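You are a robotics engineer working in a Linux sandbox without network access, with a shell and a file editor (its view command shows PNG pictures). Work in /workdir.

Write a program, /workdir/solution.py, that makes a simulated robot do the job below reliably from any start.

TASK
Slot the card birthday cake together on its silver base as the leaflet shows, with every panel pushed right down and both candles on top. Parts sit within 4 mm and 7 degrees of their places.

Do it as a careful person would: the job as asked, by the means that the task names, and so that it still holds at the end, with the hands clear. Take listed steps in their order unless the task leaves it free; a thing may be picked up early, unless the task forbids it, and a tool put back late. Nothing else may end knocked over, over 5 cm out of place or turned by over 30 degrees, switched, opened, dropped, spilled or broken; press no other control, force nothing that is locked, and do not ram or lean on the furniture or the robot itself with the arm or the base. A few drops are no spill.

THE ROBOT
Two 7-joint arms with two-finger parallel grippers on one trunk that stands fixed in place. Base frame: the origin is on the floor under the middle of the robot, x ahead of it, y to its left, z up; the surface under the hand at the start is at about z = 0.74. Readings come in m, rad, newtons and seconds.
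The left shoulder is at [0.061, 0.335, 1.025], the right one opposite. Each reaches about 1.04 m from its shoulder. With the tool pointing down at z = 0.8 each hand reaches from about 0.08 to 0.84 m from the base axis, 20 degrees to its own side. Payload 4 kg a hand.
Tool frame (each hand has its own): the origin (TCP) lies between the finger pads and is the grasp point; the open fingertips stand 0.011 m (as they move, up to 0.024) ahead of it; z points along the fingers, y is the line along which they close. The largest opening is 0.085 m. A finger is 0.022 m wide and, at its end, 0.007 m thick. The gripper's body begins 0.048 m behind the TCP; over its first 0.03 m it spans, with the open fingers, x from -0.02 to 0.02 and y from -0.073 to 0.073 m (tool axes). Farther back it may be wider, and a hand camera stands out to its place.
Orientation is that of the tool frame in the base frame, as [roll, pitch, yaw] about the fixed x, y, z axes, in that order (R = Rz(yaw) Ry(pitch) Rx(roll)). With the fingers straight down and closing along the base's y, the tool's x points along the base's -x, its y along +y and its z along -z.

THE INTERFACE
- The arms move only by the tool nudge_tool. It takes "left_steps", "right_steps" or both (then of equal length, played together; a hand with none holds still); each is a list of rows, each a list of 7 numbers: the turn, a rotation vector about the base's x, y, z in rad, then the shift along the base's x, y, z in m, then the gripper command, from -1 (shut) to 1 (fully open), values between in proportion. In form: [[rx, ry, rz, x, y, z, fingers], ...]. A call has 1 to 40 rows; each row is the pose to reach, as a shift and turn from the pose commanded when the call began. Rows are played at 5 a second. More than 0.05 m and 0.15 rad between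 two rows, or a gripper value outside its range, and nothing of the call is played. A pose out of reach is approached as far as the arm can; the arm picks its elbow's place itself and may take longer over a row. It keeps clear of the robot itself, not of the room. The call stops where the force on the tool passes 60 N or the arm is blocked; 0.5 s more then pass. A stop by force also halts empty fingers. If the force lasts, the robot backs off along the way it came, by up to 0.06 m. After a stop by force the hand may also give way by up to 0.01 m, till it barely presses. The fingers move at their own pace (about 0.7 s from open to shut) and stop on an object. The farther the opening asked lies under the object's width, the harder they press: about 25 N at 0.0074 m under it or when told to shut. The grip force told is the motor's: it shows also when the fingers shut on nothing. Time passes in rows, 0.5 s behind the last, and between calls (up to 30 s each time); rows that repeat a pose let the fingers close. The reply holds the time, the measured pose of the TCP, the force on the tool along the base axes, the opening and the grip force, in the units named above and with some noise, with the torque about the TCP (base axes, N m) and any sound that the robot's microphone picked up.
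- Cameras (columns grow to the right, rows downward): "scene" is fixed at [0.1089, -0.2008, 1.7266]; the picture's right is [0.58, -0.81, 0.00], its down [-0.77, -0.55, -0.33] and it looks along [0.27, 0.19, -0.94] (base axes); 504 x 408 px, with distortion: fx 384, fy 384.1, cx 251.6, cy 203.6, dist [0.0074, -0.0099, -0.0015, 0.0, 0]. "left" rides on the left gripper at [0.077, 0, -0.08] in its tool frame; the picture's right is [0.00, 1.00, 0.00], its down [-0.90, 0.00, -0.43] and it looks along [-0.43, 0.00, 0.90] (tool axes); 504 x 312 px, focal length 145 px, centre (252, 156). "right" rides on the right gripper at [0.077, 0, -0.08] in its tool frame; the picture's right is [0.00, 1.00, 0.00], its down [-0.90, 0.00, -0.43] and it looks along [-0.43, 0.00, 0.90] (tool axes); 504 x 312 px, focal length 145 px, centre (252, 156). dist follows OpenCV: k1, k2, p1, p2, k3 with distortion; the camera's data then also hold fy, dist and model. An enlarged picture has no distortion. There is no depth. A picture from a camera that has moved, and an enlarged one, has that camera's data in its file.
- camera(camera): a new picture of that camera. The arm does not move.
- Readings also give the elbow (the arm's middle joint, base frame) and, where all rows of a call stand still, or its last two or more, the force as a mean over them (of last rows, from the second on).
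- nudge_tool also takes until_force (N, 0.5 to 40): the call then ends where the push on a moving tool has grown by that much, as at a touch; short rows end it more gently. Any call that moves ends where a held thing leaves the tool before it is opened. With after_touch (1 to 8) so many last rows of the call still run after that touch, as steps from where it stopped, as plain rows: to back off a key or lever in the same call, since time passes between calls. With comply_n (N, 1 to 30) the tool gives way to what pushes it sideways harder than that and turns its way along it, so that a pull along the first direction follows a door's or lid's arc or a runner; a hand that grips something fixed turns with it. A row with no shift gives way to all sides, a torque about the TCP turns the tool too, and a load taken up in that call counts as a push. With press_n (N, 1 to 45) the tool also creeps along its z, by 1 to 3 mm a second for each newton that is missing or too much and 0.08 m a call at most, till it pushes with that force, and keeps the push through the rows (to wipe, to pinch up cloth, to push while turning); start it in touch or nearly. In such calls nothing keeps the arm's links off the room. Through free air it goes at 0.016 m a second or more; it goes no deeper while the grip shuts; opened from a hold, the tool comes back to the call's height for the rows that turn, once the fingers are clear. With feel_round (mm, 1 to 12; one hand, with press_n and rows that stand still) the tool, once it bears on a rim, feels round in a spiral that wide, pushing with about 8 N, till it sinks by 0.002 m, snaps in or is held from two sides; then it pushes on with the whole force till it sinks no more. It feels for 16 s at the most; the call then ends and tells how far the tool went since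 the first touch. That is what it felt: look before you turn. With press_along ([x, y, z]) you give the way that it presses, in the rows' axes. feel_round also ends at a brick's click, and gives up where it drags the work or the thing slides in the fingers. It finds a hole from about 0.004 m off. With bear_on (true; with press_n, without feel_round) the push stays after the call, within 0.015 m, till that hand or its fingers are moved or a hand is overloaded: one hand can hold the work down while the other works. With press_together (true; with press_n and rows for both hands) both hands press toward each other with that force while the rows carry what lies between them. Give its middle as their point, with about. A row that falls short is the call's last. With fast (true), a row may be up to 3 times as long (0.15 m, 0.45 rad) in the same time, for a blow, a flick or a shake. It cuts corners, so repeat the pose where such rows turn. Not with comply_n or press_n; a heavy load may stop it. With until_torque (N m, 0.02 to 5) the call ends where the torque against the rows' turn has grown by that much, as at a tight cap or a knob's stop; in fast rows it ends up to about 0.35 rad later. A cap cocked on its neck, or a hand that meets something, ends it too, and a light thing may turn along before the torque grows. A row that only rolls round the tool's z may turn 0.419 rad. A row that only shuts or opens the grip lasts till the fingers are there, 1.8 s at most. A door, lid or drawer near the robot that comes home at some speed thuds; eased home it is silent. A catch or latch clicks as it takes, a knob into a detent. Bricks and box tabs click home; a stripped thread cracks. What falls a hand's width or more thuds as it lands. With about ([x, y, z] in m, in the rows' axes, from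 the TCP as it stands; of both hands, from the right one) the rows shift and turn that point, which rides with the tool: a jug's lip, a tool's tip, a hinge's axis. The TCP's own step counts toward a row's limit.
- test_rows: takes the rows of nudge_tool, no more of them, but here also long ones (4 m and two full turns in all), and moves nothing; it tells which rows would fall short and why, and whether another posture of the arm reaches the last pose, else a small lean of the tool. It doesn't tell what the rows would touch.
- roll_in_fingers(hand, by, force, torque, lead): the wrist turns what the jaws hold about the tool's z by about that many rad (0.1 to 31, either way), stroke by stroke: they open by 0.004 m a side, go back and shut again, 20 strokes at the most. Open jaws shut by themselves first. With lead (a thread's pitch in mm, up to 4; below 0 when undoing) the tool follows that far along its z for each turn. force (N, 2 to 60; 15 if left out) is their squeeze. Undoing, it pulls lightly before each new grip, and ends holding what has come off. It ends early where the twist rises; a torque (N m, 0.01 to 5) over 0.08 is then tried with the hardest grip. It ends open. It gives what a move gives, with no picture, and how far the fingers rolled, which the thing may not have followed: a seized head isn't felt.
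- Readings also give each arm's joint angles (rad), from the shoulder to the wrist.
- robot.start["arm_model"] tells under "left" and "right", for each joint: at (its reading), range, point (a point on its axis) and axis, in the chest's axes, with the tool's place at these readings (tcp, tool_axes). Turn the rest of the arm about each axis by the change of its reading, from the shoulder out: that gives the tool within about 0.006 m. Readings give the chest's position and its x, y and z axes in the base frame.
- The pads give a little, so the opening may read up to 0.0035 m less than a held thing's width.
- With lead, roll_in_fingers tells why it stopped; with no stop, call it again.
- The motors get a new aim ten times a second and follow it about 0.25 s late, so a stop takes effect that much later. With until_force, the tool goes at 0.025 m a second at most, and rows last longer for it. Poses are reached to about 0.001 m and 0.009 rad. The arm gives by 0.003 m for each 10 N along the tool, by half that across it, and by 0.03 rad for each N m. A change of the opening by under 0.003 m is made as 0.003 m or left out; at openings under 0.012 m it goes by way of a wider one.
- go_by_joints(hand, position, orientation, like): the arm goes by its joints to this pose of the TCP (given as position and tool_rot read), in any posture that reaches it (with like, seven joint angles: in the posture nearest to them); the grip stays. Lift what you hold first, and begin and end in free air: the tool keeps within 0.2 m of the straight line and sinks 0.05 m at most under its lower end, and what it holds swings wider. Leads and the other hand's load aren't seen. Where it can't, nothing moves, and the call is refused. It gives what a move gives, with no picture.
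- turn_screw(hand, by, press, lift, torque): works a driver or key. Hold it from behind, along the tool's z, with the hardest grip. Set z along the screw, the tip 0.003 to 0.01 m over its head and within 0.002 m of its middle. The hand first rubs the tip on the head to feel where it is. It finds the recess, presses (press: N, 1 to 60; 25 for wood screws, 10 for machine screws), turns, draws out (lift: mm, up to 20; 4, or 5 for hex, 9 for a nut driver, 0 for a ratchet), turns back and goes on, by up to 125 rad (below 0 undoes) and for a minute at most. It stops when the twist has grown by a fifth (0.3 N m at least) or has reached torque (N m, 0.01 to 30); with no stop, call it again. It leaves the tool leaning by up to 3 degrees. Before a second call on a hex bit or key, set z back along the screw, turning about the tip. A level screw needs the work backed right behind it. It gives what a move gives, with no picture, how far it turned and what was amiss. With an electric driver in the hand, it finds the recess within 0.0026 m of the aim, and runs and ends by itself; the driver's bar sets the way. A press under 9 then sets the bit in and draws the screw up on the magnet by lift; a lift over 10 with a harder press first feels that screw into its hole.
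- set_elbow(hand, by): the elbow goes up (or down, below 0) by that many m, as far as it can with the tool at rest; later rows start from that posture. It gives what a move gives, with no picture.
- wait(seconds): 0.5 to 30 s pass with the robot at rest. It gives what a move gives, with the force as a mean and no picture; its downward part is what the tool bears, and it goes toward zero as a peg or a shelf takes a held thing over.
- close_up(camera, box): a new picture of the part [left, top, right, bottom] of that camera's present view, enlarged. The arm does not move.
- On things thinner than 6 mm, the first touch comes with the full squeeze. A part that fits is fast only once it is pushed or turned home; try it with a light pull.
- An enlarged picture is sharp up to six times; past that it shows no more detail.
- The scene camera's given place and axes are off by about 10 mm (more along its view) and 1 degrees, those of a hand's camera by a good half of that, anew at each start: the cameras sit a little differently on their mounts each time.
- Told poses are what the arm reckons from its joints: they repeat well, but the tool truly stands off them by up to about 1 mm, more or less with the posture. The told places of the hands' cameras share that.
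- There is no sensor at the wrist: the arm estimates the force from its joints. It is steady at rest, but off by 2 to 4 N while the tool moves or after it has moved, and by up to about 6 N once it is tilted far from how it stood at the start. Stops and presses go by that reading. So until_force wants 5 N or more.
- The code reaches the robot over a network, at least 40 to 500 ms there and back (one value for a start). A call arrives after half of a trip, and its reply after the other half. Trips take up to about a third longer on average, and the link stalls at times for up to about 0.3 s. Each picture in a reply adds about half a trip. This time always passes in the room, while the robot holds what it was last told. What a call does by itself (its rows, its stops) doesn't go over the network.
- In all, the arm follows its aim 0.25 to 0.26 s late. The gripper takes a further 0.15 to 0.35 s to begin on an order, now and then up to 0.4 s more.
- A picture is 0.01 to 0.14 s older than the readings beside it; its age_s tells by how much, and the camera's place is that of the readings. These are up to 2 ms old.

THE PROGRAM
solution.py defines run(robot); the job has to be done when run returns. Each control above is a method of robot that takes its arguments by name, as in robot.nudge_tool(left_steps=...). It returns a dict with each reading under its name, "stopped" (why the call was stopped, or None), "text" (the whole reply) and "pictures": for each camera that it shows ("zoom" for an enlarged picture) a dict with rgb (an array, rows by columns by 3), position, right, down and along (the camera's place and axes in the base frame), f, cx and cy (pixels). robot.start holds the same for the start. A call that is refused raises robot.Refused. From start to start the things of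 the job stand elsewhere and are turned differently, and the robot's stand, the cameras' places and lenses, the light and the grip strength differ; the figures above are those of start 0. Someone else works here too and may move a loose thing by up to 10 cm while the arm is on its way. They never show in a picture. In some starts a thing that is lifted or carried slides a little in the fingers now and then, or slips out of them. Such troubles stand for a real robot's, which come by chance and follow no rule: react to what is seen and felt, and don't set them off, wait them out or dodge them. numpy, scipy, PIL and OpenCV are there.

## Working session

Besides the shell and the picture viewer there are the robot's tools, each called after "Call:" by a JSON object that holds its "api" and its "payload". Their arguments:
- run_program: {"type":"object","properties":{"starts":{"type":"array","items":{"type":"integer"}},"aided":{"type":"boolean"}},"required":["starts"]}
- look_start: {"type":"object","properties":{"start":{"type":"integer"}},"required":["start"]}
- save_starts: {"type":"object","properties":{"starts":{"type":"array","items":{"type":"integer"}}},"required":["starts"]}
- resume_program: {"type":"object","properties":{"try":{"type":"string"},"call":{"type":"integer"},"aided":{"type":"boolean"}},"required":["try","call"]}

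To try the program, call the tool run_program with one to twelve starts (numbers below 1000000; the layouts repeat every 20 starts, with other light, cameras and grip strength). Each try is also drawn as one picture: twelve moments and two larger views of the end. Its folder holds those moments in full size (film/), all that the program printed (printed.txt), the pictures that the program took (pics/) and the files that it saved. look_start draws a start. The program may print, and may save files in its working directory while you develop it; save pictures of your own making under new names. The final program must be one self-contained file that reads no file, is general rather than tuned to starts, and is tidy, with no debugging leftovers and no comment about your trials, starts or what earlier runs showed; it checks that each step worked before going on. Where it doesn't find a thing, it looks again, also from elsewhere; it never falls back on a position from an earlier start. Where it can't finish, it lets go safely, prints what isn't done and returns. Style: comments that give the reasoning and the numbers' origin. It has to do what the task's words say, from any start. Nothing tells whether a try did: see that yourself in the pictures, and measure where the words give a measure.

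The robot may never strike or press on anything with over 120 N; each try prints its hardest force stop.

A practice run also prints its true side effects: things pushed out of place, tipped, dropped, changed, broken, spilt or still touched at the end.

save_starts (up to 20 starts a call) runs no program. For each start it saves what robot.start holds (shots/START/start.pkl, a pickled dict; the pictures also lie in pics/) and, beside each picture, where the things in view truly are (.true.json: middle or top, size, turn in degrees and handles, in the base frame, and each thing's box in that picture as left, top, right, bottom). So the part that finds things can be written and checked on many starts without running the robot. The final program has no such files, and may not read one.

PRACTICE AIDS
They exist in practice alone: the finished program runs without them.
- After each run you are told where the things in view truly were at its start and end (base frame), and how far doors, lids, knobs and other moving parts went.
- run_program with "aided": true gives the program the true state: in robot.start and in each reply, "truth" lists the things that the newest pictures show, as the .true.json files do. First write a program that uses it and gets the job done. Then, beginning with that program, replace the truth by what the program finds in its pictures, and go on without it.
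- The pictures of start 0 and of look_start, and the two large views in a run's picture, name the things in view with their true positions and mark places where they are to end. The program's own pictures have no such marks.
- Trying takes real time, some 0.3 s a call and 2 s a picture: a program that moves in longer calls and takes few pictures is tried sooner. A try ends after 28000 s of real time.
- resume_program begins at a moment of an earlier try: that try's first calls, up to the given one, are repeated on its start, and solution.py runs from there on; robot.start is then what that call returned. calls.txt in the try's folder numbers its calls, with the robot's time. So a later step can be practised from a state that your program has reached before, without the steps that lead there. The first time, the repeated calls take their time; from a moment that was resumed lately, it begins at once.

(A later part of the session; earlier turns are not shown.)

```bash
cd /workdir; ls; ls dev runs view | head -100; cat dev/lib0.py; cat dev/e8.py
```

```text
dev
pics
runs
shots
solution.py
start0
view
dev:
e1.py
e2.py
e3.py
e4.py
e5.py
e6.py
e7.py
e8.py
lib0.py
rect.py
rect2.py
rect3.py

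runs:
002_start1
003_start1
004_start1
005_start1
006_start1
007_start1
008_start1
009_start1

view:
a.png
b.png
r_lp_1.png
r_mp_0.png
r_tp_0.png
r_tp_1.png
r_tp_2.png
scenes0.png
scenes1.png
import numpy as np, cv2, pickle, json
from scipy.spatial.transform import Rotation as Rot

def rpy(r): return Rot.from_euler('xyz', r).as_matrix()
DOWN = rpy([np.pi,0,np.pi])
def Rz(a): return Rot.from_rotvec([0,0,a]).as_matrix()
def Ry(a): return Rot.from_rotvec([0,a,0]).as_matrix()
def Rx(a): return Rot.from_rotvec([a,0,0]).as_matrix()
def gw(w): return 2*w/0.085-1
def ori(yaw,lean=0,roll=0): return Rz(yaw)@Ry(-lean)@Rx(roll)@DOWN
PI=np.pi
class Bot:
    def __init__(s, robot):
        s.r=robot; s.last=robot.start
        s.p={h:np.array(robot.start[h+'_position'],float) for h in('left','right')}
        s.R={h:rpy(robot.start[h+'_tool_rot']) for h in('left','right')}
        s.g={h:(1. if robot.start[h+'_width']>0.08 else -1 if robot.start[h+'_grasp_force']>10 else gw(robot.start[h+'_width'])) for h in ('left','right')}
        s.n=0; s.v=True
    def move(s,h,p=None,R=None,g=None,step=0.04,rs=0.12,hold=1,**kw):
        p=s.p[h] if p is None else np.array(p,float); R=s.R[h] if R is None else R
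        g=s.g[h] if g is None else g
        d=p-s.p[h]; w=Rot.from_matrix(R@s.R[h].T).as_rotvec()
        n=int(max(1,np.ceil(np.linalg.norm(d)/step),np.ceil(np.linalg.norm(w)/rs)))
        rows=[[*(w*k/n),*(d*k/n),g] for k in range(1,n+1)]
        rows+=[rows[-1]]*hold
        rows=[[float(v) for v in r] for r in rows]
        o=s.r.nudge_tool(**{h+'_steps':rows},**kw)
        s.p[h]=p; s.R[h]=R; s.g[h]=g; s.last=o
        short=[l for l in o['text'].split('\n') if 'out of reach' in l]
        if o['stopped'] or short:
            print('STOP',o['stopped'],short); s.p[h]=np.array(o[h+'_position']); s.R[h]=rpy(o[h+'_tool_rot'])
        if s.v: print(h,'->',np.round(p,4),o[h+'_position'],o[h+'_tool_rot'],o[h+'_ft_force'],o[h+'_width'],o['clock'])
        return o
    def state(s): return {k:v for k,v in s.last.items() if k!='pictures'}
    def shot(s,cam,name,box=None):
        if box is None: o=s.r.camera(camera=cam); pic=o['pictures'][cam]
        else: o=s.r.close_up(camera=cam,box=box); pic=o['pictures']['zoom']
        pic=dict(pic); pic['state']={k:v for k,v in o.items() if k!='pictures'}; pic['cam']=cam
        pickle.dump(pic,open(name+'.pkl','wb'))
        cv2.imwrite(name+'.png',pic['rgb'][:,:,::-1])
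        return pic

def proj(pic,P):
    d=np.atleast_2d(P)-pic['position']
    z=d@pic['along']
    return np.c_[pic['cx']+pic['f']*(d@pic['right'])/z, pic['cy']+pic['f']*(d@pic['down'])/z]
def campic(b,h):
    p=np.array(b.last[h+'_position']);R=rpy(b.last[h+'_tool_rot'])
    return dict(position=p+R@[0.077,0,-0.08],right=R@[0,1,0],down=R@[-0.9025,0,-0.4307],along=R@[-0.4307,0,0.9025],f=144.6,cx=252,cy=156)
def boxat(b,h,P,zoom):
    u,v=proj(campic(b,h),P)[0]; w=252/zoom; hh=156/zoom
    u=np.clip(u,w,504-w); v=np.clip(v,hh,312-hh)
    return [float(u-w),float(v-hh),float(u+w),float(v+hh)]
PICS=True
def run(robot):
    b=Bot(robot); b.v=False
    T=robot.start['truth']
    def find(n): return sorted([np.array(t['centre']) for t in T if t['name'].startswith(n)],key=lambda c:(-c[0],c[1]))
    B=find('slotted')[0]; B[2]=0.762
    def tr(o,*names): return [(t['name'][:11],t['centre'],t['yaw'],t['tilt']) for t in o.get('truth',[]) if any(n in t['name'] for n in names)]
    def rep(h,tag,o): print(' ',tag,'cmd',np.round(b.p[h],4),o[h+'_position'],o[h+'_ft_force'],o[h+'_width'],[l for l in o['text'].split('\n') if not l.startswith(('left','right','chest','clock'))])
    def shot(h,n,P,z):
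        if PICS:
            pic=b.shot(h,n,boxat(b,h,P,z)); pic['state']=b.state(); pickle.dump(pic,open(n+'.pkl','wb'))
    def park(h):
        s=1 if h=='left' else -1
        b.move(h,[B[0],B[1]+s*0.3,1.02],ori(s*PI/2))
    park('left');park('right')
    for h,s in (('right',-1),('left',1)):
        if PICS:
            for k,(yaw,lean,z) in enumerate([(90,0,0.86),(0,0,0.85),(90,0.4,0.89),(180,0,0.85)]):
                R=ori(s*np.radians(yaw),lean)
                b.move(h,[B[0],B[1],z] if lean else np.r_[B[:2],z]-R[:,0]*0.012,R)
                shot(h,f'cal_{h}{k}',B,2)
            b.move(h,R=ori(s*PI/2)); park(h)
    def observe(o):
        s=1 if o=='left' else -1
        b.move(o,[B[0],B[1]+s*0.3,1.05],ori(s*PI)); b.move(o,R=ori(s*1.5*PI))
        b.move(o,[B[0],B[1]+s*0.17,0.99],ori(s*1.5*PI,0.7))
        shot(o,f'obs_{o}',B,2.5)
    def unobserve(o):
        s=1 if o=='left' else -1
        b.move(o,[B[0],B[1]+s*0.3,1.05],ori(s*1.5*PI)); b.move(o,R=ori(s*PI)); park(o)
    n=[0]
    def part(h,c,H,tab,off,depth,target,yaw,catch,name):
        # H: height above its seat plane; target: seat point
        n[0]+=1; name=f'{n[0]:02d}{name}'; print(name,c)
        o_='left' if h=='right' else 'right'
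        s=1 if h=='left' else -1
        R=ori(s*PI/2); top=0.75+tab+H
        g=np.r_[c[:2],top+0.024-depth]-R[:,0]*off
        b.move(h,[b.p[h][0],b.p[h][1],0.95])
        b.move(h,[g[0]+0.07,g[1]+s*0.01,top+0.07],R,gw(0.022)); shot(h,name+'_pre',np.r_[c[:2],top-0.03],2)
        b.move(h,[g[0],g[1],top+0.04])
        b.move(h,g,step=0.015)
        o=b.move(h,g=-1,hold=3); rep(h,'grip',o)
        b.move(h,g+[0,0,0.02],step=0.01)
        up=H+0.024-depth
        b.move(h,[g[0],g[1],0.87+up+tab])
        o=b.move(h,[B[0],B[1],0.87+up+tab],ori(0)); rep(h,'insp',o)
        shot(o_,name+'_obs',[B[0],B[1],0.87+(H+tab)/2],3.2)
        print('  ',[x for x in tr(o,'card') if x[1][2]>0.83 or x[3]>3], tr(o,'base'))
        R=ori(yaw); p=np.array(target)+[0,0,up]-R[:,0]*off
        b.move(h,[p[0],p[1],0.87+up+tab],R)
        o=b.move(h,p+[0,0,catch+0.004],step=0.02); rep(h,'hover',o)
        shot(h,name+'_hov',B,1.6)
        for k,d in enumerate([0,-.6,.6,-1.2,1.2,-0.3,0.3,-1.8,1.8,-.9,.9]):
            q=p+R[:,1]*d*1e-3
            if k: b.move(h,q+[0,0,catch+0.002],hold=0)
            o=b.move(h,q+[0,0,catch-0.003],step=0.002,hold=2); rep(h,f'try{d}',o)
            if o[h+'_position'][2]<q[2]+catch-0.002: break
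        o=b.move(h,q+[0,0,0.002],step=0.004,hold=0,until_force=10); rep(h,'down',o)
        o=b.move(h,q+[0,0,-0.004],step=0.002,hold=2); rep(h,'press',o)
        o=b.move(h,q+[0,0,0],hold=0)
        o=b.move(h,g=gw(0.014),hold=2); rep(h,'open',o)
        b.move(h,q+[0,0,0.04],step=0.02)
        side=np.sign((np.array(target)-B)@R[:,1]+1e-4)
        o=b.move(h,np.r_[q[:2],max(0.9,q[2]+0.04)]+R[:,1]*0.08*side)
        shot(h,name+'_post',np.array(target)+[0,0,H/2],1.8)
        print('  ',[x for x in tr(o,'card','base') if np.hypot(*(np.array(x[1])-B)[:2])<0.09])
    observe('right')
    for c,H,dx,nm in zip(find('tall pink')+find('medium pink')+find('low pink'),[.088,.062,.062,.034,.034],[0,.03,-.03,.058,-.058],['tp','mp','mp','lp','lp']):
        part('left',c,H,0.009,0,0.012,B+[dx,0,0],PI/2,0.009,nm)
    b.move('left',[b.p['left'][0],b.p['left'][1],1.0]); park('left')
    unobserve('right'); observe('left')
    for c,H,dy,nm in zip(find('tall cream')+find('medium cream')+find('low cream'),[.088,.062,.062,.034,.034],[0,.03,-.03,.058,-.058],['tc','mc','mc','lc','lc']):
        part('right',c,H,0,0.015,0.011,B+[0,dy,0],0,H,nm)
    for c,dy in zip(find('card candle'),[.015,-.015]):
        part('right',c,0.054,0,0,0.026,B+[0,dy,0.088-0.015],0,0.007,'ca')
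    b.move('right',[B[0],B[1]-0.2,1.0])
    shot('left','final',B+[0,0,0.04],3)
```

```bash
cd /workdir; cat dev/rect.py dev/rect2.py dev/rect3.py; ls runs/009_start1 | head -150
```

```text
import sys; sys.path.insert(0,'dev')
from lib0 import *
from scipy.optimize import least_squares
from scipy import ndimage as ni
def load(run,n,st=None):
    pic=pickle.load(open(f'runs/{run}/{n}.pkl','rb'))
    if 'state' not in pic: pic['state']=pickle.load(open(f'runs/{run}/{n[:2]}_st.pkl','rb'))
    return pic
def rectify(pic,p,R,xs,zs,y=0):
    X,Z=np.meshgrid(xs,zs)
    P=p+np.stack([X,X*0+y,Z],-1).reshape(-1,3)@R.T
    uv=proj(pic,P).reshape(*X.shape,2).astype(np.float32)-0.5
    return cv2.remap(pic['rgb'],uv[...,0],uv[...,1],cv2.INTER_CUBIC)
def dots(img):
    f=img.astype(float); 
    red=(f[...,0]-f[...,1]>75)&(f[...,1]<80)&(f[...,2]>f[...,1]-5)
    lab,n=ni.label(red); out=[]
    for i,s in enumerate(ni.find_objects(lab)):
        m=lab[s]==i+1
        if 250<m.sum()<900 and 0.75<m.shape[0]/m.shape[1]<1.3:
            c=ni.center_of_mass(m); out.append((c[1]+s[1].start,c[0]+s[0].start,m.sum()))
    return np.array(out)
if __name__=='__main__':
  for run,n,h in [('005_start1','tp_0','left'),('005_start1','mp_0','left'),('005_start1','lp_1','left'),('006_start1','tc_0','right'),('006_start1','mc_0','right'),('006_start1','lc_1','right'),('006_start1','ca_1','right')]:
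    pic=load(run,n); st=pic['state']; p=np.array(st[h+'_position']); R=rpy(st[h+'_tool_rot'])
    xs=np.arange(-0.085,0.085,1e-4); zs=np.arange(0.0,0.12,1e-4)
    img=rectify(pic,p,R,xs,zs)
    cv2.imwrite(f'view/r_{n}.png',img[:,:,::-1])
    d=dots(img)
    print(n,'dist',np.linalg.norm(pic['position']-p))
    if len(d):
        d=d[np.lexsort((d[:,0],np.round(d[:,1]/100)))]
        print(np.round(np.c_[d[:,0]*0.1-85,d[:,1]*0.1,np.sqrt(d[:,2]/np.pi)*0.1],2).T.tolist())
import sys; sys.path.insert(0,'dev')
from rect import *
ST={'tc':([0.4497, -0.0153, 0.9741],[3.138, 0.002, 3.138]),'mc':([0.4493, -0.0152, 0.9609],[3.141, 0.0, 3.135]),'lc':([0.4496, -0.0148, 0.9472],[3.14, 0.007, 3.142]),'ca':([0.4503, -0.0157, 0.9593],[3.138, 0.002, 3.136])}
def get(n):
    if n[1]=='p':
        pic=load('005_start1',n); st=pic['state']; return pic,np.array(st['left_position']),rpy(st['left_tool_rot'])
    pic=pickle.load(open(f'runs/006_start1/{n}.pkl','rb')); return pic,np.array(ST[n[:2]][0]),rpy(ST[n[:2]][1])
def dots2(img):
    g=img[...,1].astype(np.float32); r=img[...,0].astype(np.float32)
    s=cv2.GaussianBlur(g,(0,0),18)-cv2.GaussianBlur(g,(0,0),6)
    mx=(s==ni.maximum_filter(s,41))&(s>15)
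    out=[]
    for y,x in zip(*np.nonzero(mx)):
        if not(25<y<len(g)-26 and 25<x<g.shape[1]-26): continue
        c=img[y,x].astype(int)
        if not(c[0]>1.8*c[1] and c[2]>c[1]*0.95): continue
        w=g[y-22:y+23,x-22:x+23]; yy,xx=np.mgrid[-22:23,-22:23]; ring=(np.hypot(xx,yy)>18)&(np.hypot(xx,yy)<22)
        if w[ring].std()>8: continue
        a=np.clip(np.median(w[ring])-w-10,0,None)*(np.hypot(xx,yy)<20)
        out.append((x+(a*xx).sum()/a.sum(),y+(a*yy).sum()/a.sum()))
    return np.array(out)
if __name__=='__main__':
  for n in ['tp_0','tp_1','tp_2','mp_0','mp_1','lp_1','tc_0','tc_1','tc_2','mc_0','mc_1','lc_1']:
    pic,p,R=get(n)
    xs=np.arange(-0.085,0.085,1e-4); zs=np.arange(0.0,0.12,1e-4)
    img=rectify(pic,p,R,xs,zs)
    d=dots2(img); d=np.c_[d[:,0]*0.1-85,d[:,1]*0.1]
    print(n)
    for z in np.unique(np.round((d[:,1]-d[:,1].min())/26)):
        e=d[np.round((d[:,1]-d[:,1].min())/26)==z]; e=e[np.argsort(e[:,0])]
        print('  ',e[:,1].mean().round(2),np.round(e[:,0],2).tolist())
import sys; sys.path.insert(0,'dev')
from rect2 import *
xs=np.arange(-0.085,0.085,1e-4); zs=np.arange(0.0,0.12,1e-4)
TW={'t':[148,102,50],'m':[135.3,82.5],'l':[91.9]}; TN={'t':[14,10,5],'m':[13,8],'l':[9]}
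FR={}
for n in ['tp_0','mp_0','lp_1','tc_0','mc_0','lc_1']:
    pic,p,R=get(n)
    d=dots2(rectify(pic,p,R,xs,zs))*1e-4+[-0.085,0]
    uv=proj(pic,p+np.c_[d[:,0],0*d[:,0],d[:,1]]@R.T)
    tier=np.round((d[:,1].max()-d[:,1])/0.026).astype(int)
    sc=0.943 if n[1]=='p' else 0.971; x0=-0.003 if n[1]=='p' else 0.0003
    pit=np.array([TW[n[0]][t]/TN[n[0]][t] for t in tier])*1e-3; N=np.array([TN[n[0]][t] for t in tier])
    k=np.round((d[:,0]-x0)/sc/pit+(N-1)/2)-(N-1)/2
    def f(q):
        Rq=R@Rot.from_rotvec(q[3:6]).as_matrix(); zz=np.r_[0,q[6:8]][tier]; pp=pit*np.r_[1,q[8:10]][tier]
        P=p+R@q[:3]+np.c_[k*pp,0*k,zz]@Rq.T
        return np.r_[(proj(pic,P)-uv).ravel(),q[3:6]*[30,3,3],(q[6:8]-[-.028,-.054])*1,(q[8:]-1)*.1]
    r=least_squares(f,[x0,0,d[:,1].max(),0,0,0,-.028,-.054,1,1]); q=r.x
    print(n,np.round(q[:3]*1e3,2),np.round(q[3:6],4),np.round(q[6:8]*1e3,2),q[8:].round(4),'rms',np.sqrt(np.mean(r.fun**2)).round(3))
    FR[n[:2]]=(p+R@q[:3],R@Rot.from_rotvec(q[3:6]).as_matrix(),q)
def grid(n,x0,x1,z0,z1,k=15):
    pic,p,R=get(n)
    if n[:2] in FR: p,R,_=FR[n[:2]]
    else: p=p+R@[FR['lc'][2][0],FR['lc'][2][1],0.05]
    im=rectify(pic,p,R,(x0+(np.arange((x1-x0)*k)+.5)/k)*1e-3,(z0+(np.arange((z1-z0)*k)+.5)/k)*1e-3)[:,:,::-1].copy()
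    ov=im.copy()
    for x in range(x0,x1):
        cv2.line(ov,((x-x0)*k,0),((x-x0)*k,12 if x%5 else im.shape[0]),(0,160,0),1)
        if x%5==0: cv2.putText(ov,str(x),((x-x0)*k+2,26),0,0.45,(0,0,0),1)
    for z in range(z0,z1):
        cv2.line(ov,(0,(z-z0)*k),(12 if z%5 else im.shape[1],(z-z0)*k),(0,160,0),1)
        if z%5==0: cv2.putText(ov,str(z),(14,(z-z0)*k-2),0,0.45,(0,0,0),1)
    return cv2.addWeighted(im,.4,ov,.6,0)
a=grid('tp_2',-60,30,-78,-20); b=grid('tp_1',-82,8,-22,28)
c=grid('ca_1',-15,15,-38,20); d=grid('lc_1',-50,-20,-25,25)
cv2.imwrite('view/a.png',np.hstack([np.vstack([a,b]),np.vstack([c,d])]))
01tp_hov.pkl
01tp_hov.png
01tp_obs.pkl
01tp_obs.png
01tp_post.pkl
01tp_post.png
01tp_pre.pkl
01tp_pre.png
02mp_hov.pkl
02mp_hov.png
02mp_obs.pkl
02mp_obs.png
02mp_post.pkl
02mp_post.png
02mp_pre.pkl
02mp_pre.png
03mp_hov.pkl
03mp_hov.png
03mp_obs.pkl
03mp_obs.png
03mp_post.pkl
03mp_post.png
03mp_pre.pkl
03mp_pre.png
04lp_hov.pkl
04lp_hov.png
04lp_obs.pkl
04lp_obs.png
04lp_post.pkl
04lp_post.png
04lp_pre.pkl
04lp_pre.png
05lp_hov.pkl
05lp_hov.png
05lp_obs.pkl
05lp_obs.png
05lp_post.pkl
05lp_post.png
05lp_pre.pkl
05lp_pre.png
06tc_hov.pkl
06tc_hov.png
06tc_obs.pkl
06tc_obs.png
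06tc_post.pkl
06tc_post.png
06tc_pre.pkl
06tc_pre.png
07mc_hov.pkl
07mc_hov.png
07mc_obs.pkl
07mc_obs.png
07mc_post.pkl
07mc_post.png
07mc_pre.pkl
07mc_pre.png
08mc_hov.pkl
08mc_hov.png
08mc_obs.pkl
08mc_obs.png
08mc_post.pkl
08mc_post.png
08mc_pre.pkl
08mc_pre.png
09lc_hov.pkl
09lc_hov.png
09lc_obs.pkl
09lc_obs.png
09lc_post.pkl
09lc_post.png
09lc_pre.pkl
09lc_pre.png
10lc_hov.pkl
10lc_hov.png
10lc_obs.pkl
10lc_obs.png
10lc_post.pkl
10lc_post.png
10lc_pre.pkl
10lc_pre.png
11ca_hov.pkl
11ca_hov.png
11ca_obs.pkl
11ca_obs.png
11ca_post.pkl
11ca_post.png
11ca_pre.pkl
11ca_pre.png
12ca_hov.pkl
12ca_hov.png
12ca_obs.pkl
12ca_obs.png
12ca_post.pkl
12ca_post.png
12ca_pre.pkl
12ca_pre.png
cal_left0.pkl
cal_left0.png
cal_left1.pkl
cal_left1.png
cal_left2.pkl
cal_left2.png
cal_left3.pkl
cal_left3.png
cal_right0.pkl
cal_right0.png
cal_right1.pkl
cal_right1.png
cal_right2.pkl
cal_right2.png
cal_right3.pkl
cal_right3.png
calls.txt
film
film.png
final.pkl
final.png
obs_left.pkl
obs_left.png
obs_right.pkl
obs_right.png
pics
printed.txt
solution.py
```

```bash
cd /workdir; cat runs/009_start1/printed.txt | cut -c1-260 | head -80; python -c "
import cv2,numpy as np
d='runs/009_start1/'
def L(n): return cv2.resize(cv2.imread(d+n+'.png'),(504,312))
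rows=[['cal_left0','cal_left1','cal_left2'],['01tp_pre','01tp_obs','01tp_hov'],['06tc_pre','06tc_obs','06tc_hov'],['11ca_pre','11ca_obs','11ca_hov']]
cv2.imwrite('view/a.png',np.vstack([np.hstack([L(n) for n in r]) for r in rows]))
print(cv2.imread(d+'cal_left0.png').shape)
"
```

```text
01tp [0.553 0.305 0.798]
  grip cmd [0.553 0.305 0.859] [0.5533, 0.3048, 0.8587] [-2.0, 0.4, 0.4] 0.0024 []
  insp cmd [0.465 0.015 0.979] [0.4653, 0.0149, 0.9783] [0.1, 0.2, -0.5] 0.0024 []
   [('tall pink c', [0.465, 0.016, 0.918], 180.0, 0)] [('slotted sil', [0.465, 0.015, 0.756], -90.0, 0)]
  hover cmd [0.465 0.015 0.875] [0.465, 0.0153, 0.8749] [-0.1, 0.3, 0.0] 0.0024 []
  try0 cmd [0.465 0.015 0.868] [0.4653, 0.0149, 0.8681] [0.5, 1.1, 0.1] 0.0024 []
  down cmd [0.465 0.015 0.864] [0.4653, 0.0147, 0.8642] [0.7, 0.5, -0.7] 0.0024 []
  press cmd [0.465 0.015 0.858] [0.4657, 0.0144, 0.8616] [-1.0, 0.0, 6.4] 0.0024 []
  open cmd [0.465 0.015 0.862] [0.4649, 0.0152, 0.862] [-0.5, -1.0, -1.3] 0.0141 []
   [('tall pink c', [0.465, 0.016, 0.801], -90.0, 0), ('slotted sil', [0.465, 0.015, 0.756], -90.0, 0)]
02mp [0.497 0.305 0.785]
  grip cmd [0.497 0.305 0.833] [0.4966, 0.3049, 0.8328] [-0.1, -0.2, 0.4] 0.0024 []
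  insp cmd [0.465 0.015 0.953] [0.4648, 0.0149, 0.9527] [-1.0, 0.4, -0.6] 0.0024 []
   [('medium pink', [0.464, 0.016, 0.905], 180.0, 0)] [('slotted sil', [0.465, 0.015, 0.756], -90.0, 0)]
  hover cmd [0.495 0.015 0.849] [0.4951, 0.0147, 0.8487] [1.4, -0.5, -0.1] 0.0024 []
  try0 cmd [0.495 0.015 0.842] [0.4953, 0.0151, 0.8424] [2.0, 0.2, 0.7] 0.0024 []
  down cmd [0.495 0.015 0.838] [0.4953, 0.0149, 0.8376] [0.4, 0.0, -0.7] 0.0024 []
  press cmd [0.495 0.015 0.832] [0.4956, 0.0149, 0.836] [-0.7, 1.7, 7.5] 0.0024 []
  open cmd [0.495 0.015 0.836] [0.4952, 0.0154, 0.836] [0.1, -0.1, -0.4] 0.0141 []
   [('medium pink', [0.495, 0.016, 0.788], -90.0, 0), ('tall pink c', [0.465, 0.016, 0.801], -90.0, 0), ('slotted sil', [0.465, 0.015, 0.756], -90.0, 0)]
03mp [0.441 0.305 0.785]
  grip cmd [0.441 0.305 0.833] [0.4408, 0.3049, 0.8329] [-0.5, 1.9, 0.7] 0.0024 []
  insp cmd [0.465 0.015 0.953] [0.4646, 0.0151, 0.9531] [0.8, 0.1, 0.4] 0.0024 []
   [('medium pink', [0.464, 0.016, 0.906], 180.0, 0)] [('slotted sil', [0.465, 0.015, 0.756], -90.0, 0)]
  hover cmd [0.435 0.015 0.849] [0.435, 0.0147, 0.8486] [1.5, 1.0, 0.4] 0.0024 []
  try0 cmd [0.435 0.015 0.842] [0.4345, 0.0153, 0.8423] [0.4, 0.8, -0.3] 0.0024 []
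  down cmd [0.435 0.015 0.838] [0.4347, 0.0152, 0.8377] [0.3, -0.5, -0.6] 0.0024 []
  press cmd [0.435 0.015 0.832] [0.4353, 0.0147, 0.8357] [0.1, 1.3, 9.1] 0.0024 []
  open cmd [0.435 0.015 0.836] [0.4352, 0.0147, 0.8358] [1.1, -0.1, 1.1] 0.0141 []
   [('medium pink', [0.495, 0.016, 0.788], -90.0, 0), ('tall pink c', [0.465, 0.016, 0.801], -90.0, 0), ('medium pink', [0.435, 0.015, 0.788], -90.0, 0), ('slotted sil', [0.465, 0.015, 0.756], -90.0, 0)]
04lp [0.384 0.305 0.771]
  grip cmd [0.384 0.305 0.805] [0.384, 0.3045, 0.8049] [2.3, -0.2, -0.3] 0.0024 []
  insp cmd [0.465 0.015 0.925] [0.4645, 0.0146, 0.9251] [0.1, 0.4, -0.6] 0.0024 []
   [('low pink ca', [0.465, 0.015, 0.892], 180.0, 0)] [('slotted sil', [0.465, 0.015, 0.756], -90.0, 0)]
  hover cmd [0.523 0.015 0.821] [0.5225, 0.015, 0.8209] [-1.6, 0.5, 0.3] 0.0024 []
  try0 cmd [0.523 0.015 0.814] [0.5227, 0.015, 0.8134] [0.2, -0.4, 1.3] 0.0024 []
  down cmd [0.523 0.015 0.81 ] [0.5226, 0.0146, 0.8102] [0.2, 0.4, -0.6] 0.0024 []
  press cmd [0.523 0.015 0.804] [0.5228, 0.0146, 0.8081] [-1.3, 2.1, 7.1] 0.0024 []
  open cmd [0.523 0.015 0.808] [0.5228, 0.0145, 0.8081] [0.4, 0.5, 0.2] 0.0141 []
   [('medium pink', [0.495, 0.016, 0.788], -90.0, 0), ('tall pink c', [0.465, 0.016, 0.801], -90.0, 0), ('medium pink', [0.435, 0.015, 0.788], -90.0, 0), ('low pink ca', [0.523, 0.016, 0.774], -90.0, 0), ('slotted sil', [0.465, 0.015, 0.756], -90.0, 0)]
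05lp [0.328 0.305 0.771]
  grip cmd [0.328 0.305 0.805] [0.3279, 0.3052, 0.8047] [2.1, 1.0, -0.7] 0.0024 []
  insp cmd [0.465 0.015 0.925] [0.4651, 0.0151, 0.9247] [0.4, 0.9, -0.3] 0.0024 []
   [('low pink ca', [0.465, 0.015, 0.892], 180.0, 0)] [('slotted sil', [0.465, 0.015, 0.756], -90.0, 0)]
  hover cmd [0.407 0.015 0.821] [0.4067, 0.0154, 0.8205] [0.1, 0.9, 0.0] 0.0024 []
  try0 cmd [0.407 0.015 0.814] [0.4069, 0.0151, 0.814] [0.4, -0.4, 0.5] 0.0024 []
  down cmd [0.407 0.015 0.81 ] [0.4073, 0.015, 0.8092] [0.1, 0.3, 0.7] 0.0024 []
  press cmd [0.407 0.015 0.804] [0.4072, 0.0148, 0.8077] [-1.3, 1.2, 9.5] 0.0024 []
  open cmd [0.407 0.015 0.808] [0.4073, 0.0148, 0.8078] [0.1, -0.6, 1.3] 0.0141 []
   [('low pink ca', [0.407, 0.015, 0.774], -90.0, 0), ('medium pink', [0.495, 0.016, 0.788], -90.0, 0), ('tall pink c', [0.465, 0.016, 0.801], -90.0, 0), ('medium pink', [0.435, 0.015, 0.788], -90.0, 0), ('low pink ca', [0.523, 0.015, 0.774], -90.0, 0), ('slot
06tc [ 0.552 -0.275  0.794]
  grip cmd [ 0.552 -0.29   0.851] [0.5518, -0.2902, 0.8512] [0.5, -0.2, 0.6] 0.0024 []
  insp cmd [0.465 0.015 0.971] [0.4652, 0.0151, 0.9713] [0.5, 0.7, -0.7] 0.0024 []
   [('tall cream ', [0.45, 0.015, 0.914], 0.0, 0)] [('slotted sil', [0.465, 0.015, 0.756], -90.0, 0)]
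  hover cmd [0.48  0.015 0.955] [0.4799, 0.0148, 0.9551] [-0.4, 0.9, -2.0] 0.0024 []
  try0 cmd [0.48  0.015 0.948] [0.4797, 0.0148, 0.9479] [0.8, 0.5, -0.4] 0.0024 []
  down cmd [0.48  0.015 0.865] [0.48, 0.0147, 0.8651] [0.4, 1.4, -0.2] 0.0024 []
  press cmd [0.48  0.015 0.859] [0.4803, 0.0155, 0.8628] [-0.6, 0.7, 7.4] 0.0024 []
  open cmd [0.48  0.015 0.863] [0.4796, 0.015, 0.8632] [0.6, 1.6, 0.4] 0.0141 []
   [('low pink ca', [0.407, 0.015, 0.774], -90.0, 0), ('medium pink', [0.495, 0.015, 0.788], -90.0, 0), ('tall pink c', [0.465, 0.015, 0.801], -90.0, 0), ('medium pink', [0.435, 0.015, 0.788], -90.0, 0), ('low pink ca', [0.523, 0.015, 0.774], -90.0, 0), ('tall
07mc [ 0.496 -0.275  0.781]
  grip cmd [ 0.496 -0.29   0.825] [0.4962, -0.29, 0.825] [1.6, -0.6, -0.5] 0.0024 []
  insp cmd [0.465 0.015 0.945] [0.4647, 0.0152, 0.9449] [1.6, -0.1, -1.4] 0.0024 []
   [('medium crea', [0.45, 0.016, 0.901], 0.0, 0)] [('slotted sil', [0.465, 0.015, 0.756], -90.0, 0)]
  hover cmd [0.48  0.045 0.903] [0.4795, 0.0448, 0.9026] [0.6, 1.8, 0.2] 0.0024 []
  try0 cmd [0.48  0.045 0.896] [0.4797, 0.045, 0.8964] [-0.1, 2.4, 0.8] 0.0024 []
  down cmd [0.48  0.045 0.839] [0.4795, 0.0449, 0.8388] [-0.6, 0.8, 0.5] 0.0024 []
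  press cmd [0.48  0.045 0.833] [0.4799, 0.0452, 0.8368] [-2.0, -0.5, 7.3] 0.0024 []
  open cmd [0.48  0.045 0.837] [0.4799, 0.0452, 0.8368] [-0.9, 0.6, 0.2] 0.0141 []
   [('low pink ca', [0.407, 0.016, 0.774], -90.0, 0), ('medium pink', [0.495, 0.015, 0.788], -90.0, 0), ('tall pink c', [0.465, 0.015, 0.801], -90.0, 0), ('medium pink', [0.435, 0.016, 0.788], -90.0, 0), ('low pink ca', [0.523, 0.015, 0.774], -90.0, 0), ('tall
08mc [ 0.44  -0.275  0.781]
STOP stopped in row 3 (right hand): the arm was blocked (hand on the other arm); the commanded pose is now the measured one []
  grip cmd [ 0.44  -0.29   0.825] [0.4401, -0.2899, 0.8267] [0.5, 1.7, -0.6] 0.0024 ['stops so far: 1']
  insp cmd [0.465 0.015 0.945] [0.4651, 0.0157, 0.9466] [0.0, 0.0, -0.5] 0.0024 ['stops so far: 1']
   [('medium crea', [0.45, 0.016, 0.901], 0.0, 0)] [('slotted sil', [0.465, 0.015, 0.756], -90.0, 0)]
  hover cmd [ 0.48  -0.015  0.903] [0.4802, -0.0147, 0.9052] [0.9, 1.2, -0.4] 0.0024 ['stops so far: 1']
  try0 cmd [ 0.48  -0.015  0.896] [0.4803, -0.0144, 0.8976] [1.5, 0.8, -1.1] 0.0024 ['stops so far: 1']
  try-0.6 cmd [ 0.48   -0.0156  0.896 ] [0.4804, -0.0155, 0.8974] [1.0, 0.7, 0.0] 0.0024 ['stops so far: 1']
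  try0.6 cmd [ 0.48   -0.0144  0.896 ] [0.4801, -0.0143, 0.898] [1.8, 0.0, -0.2] 0.0024 ['stops so far: 1']
  try-1.2 cmd [ 0.48   -0.0162  0.896 ] [0.4798, -0.0159, 0.8979] [1.6, 0.5, -0.6] 0.0024 ['stops so far: 1']
(312, 504, 3)
```

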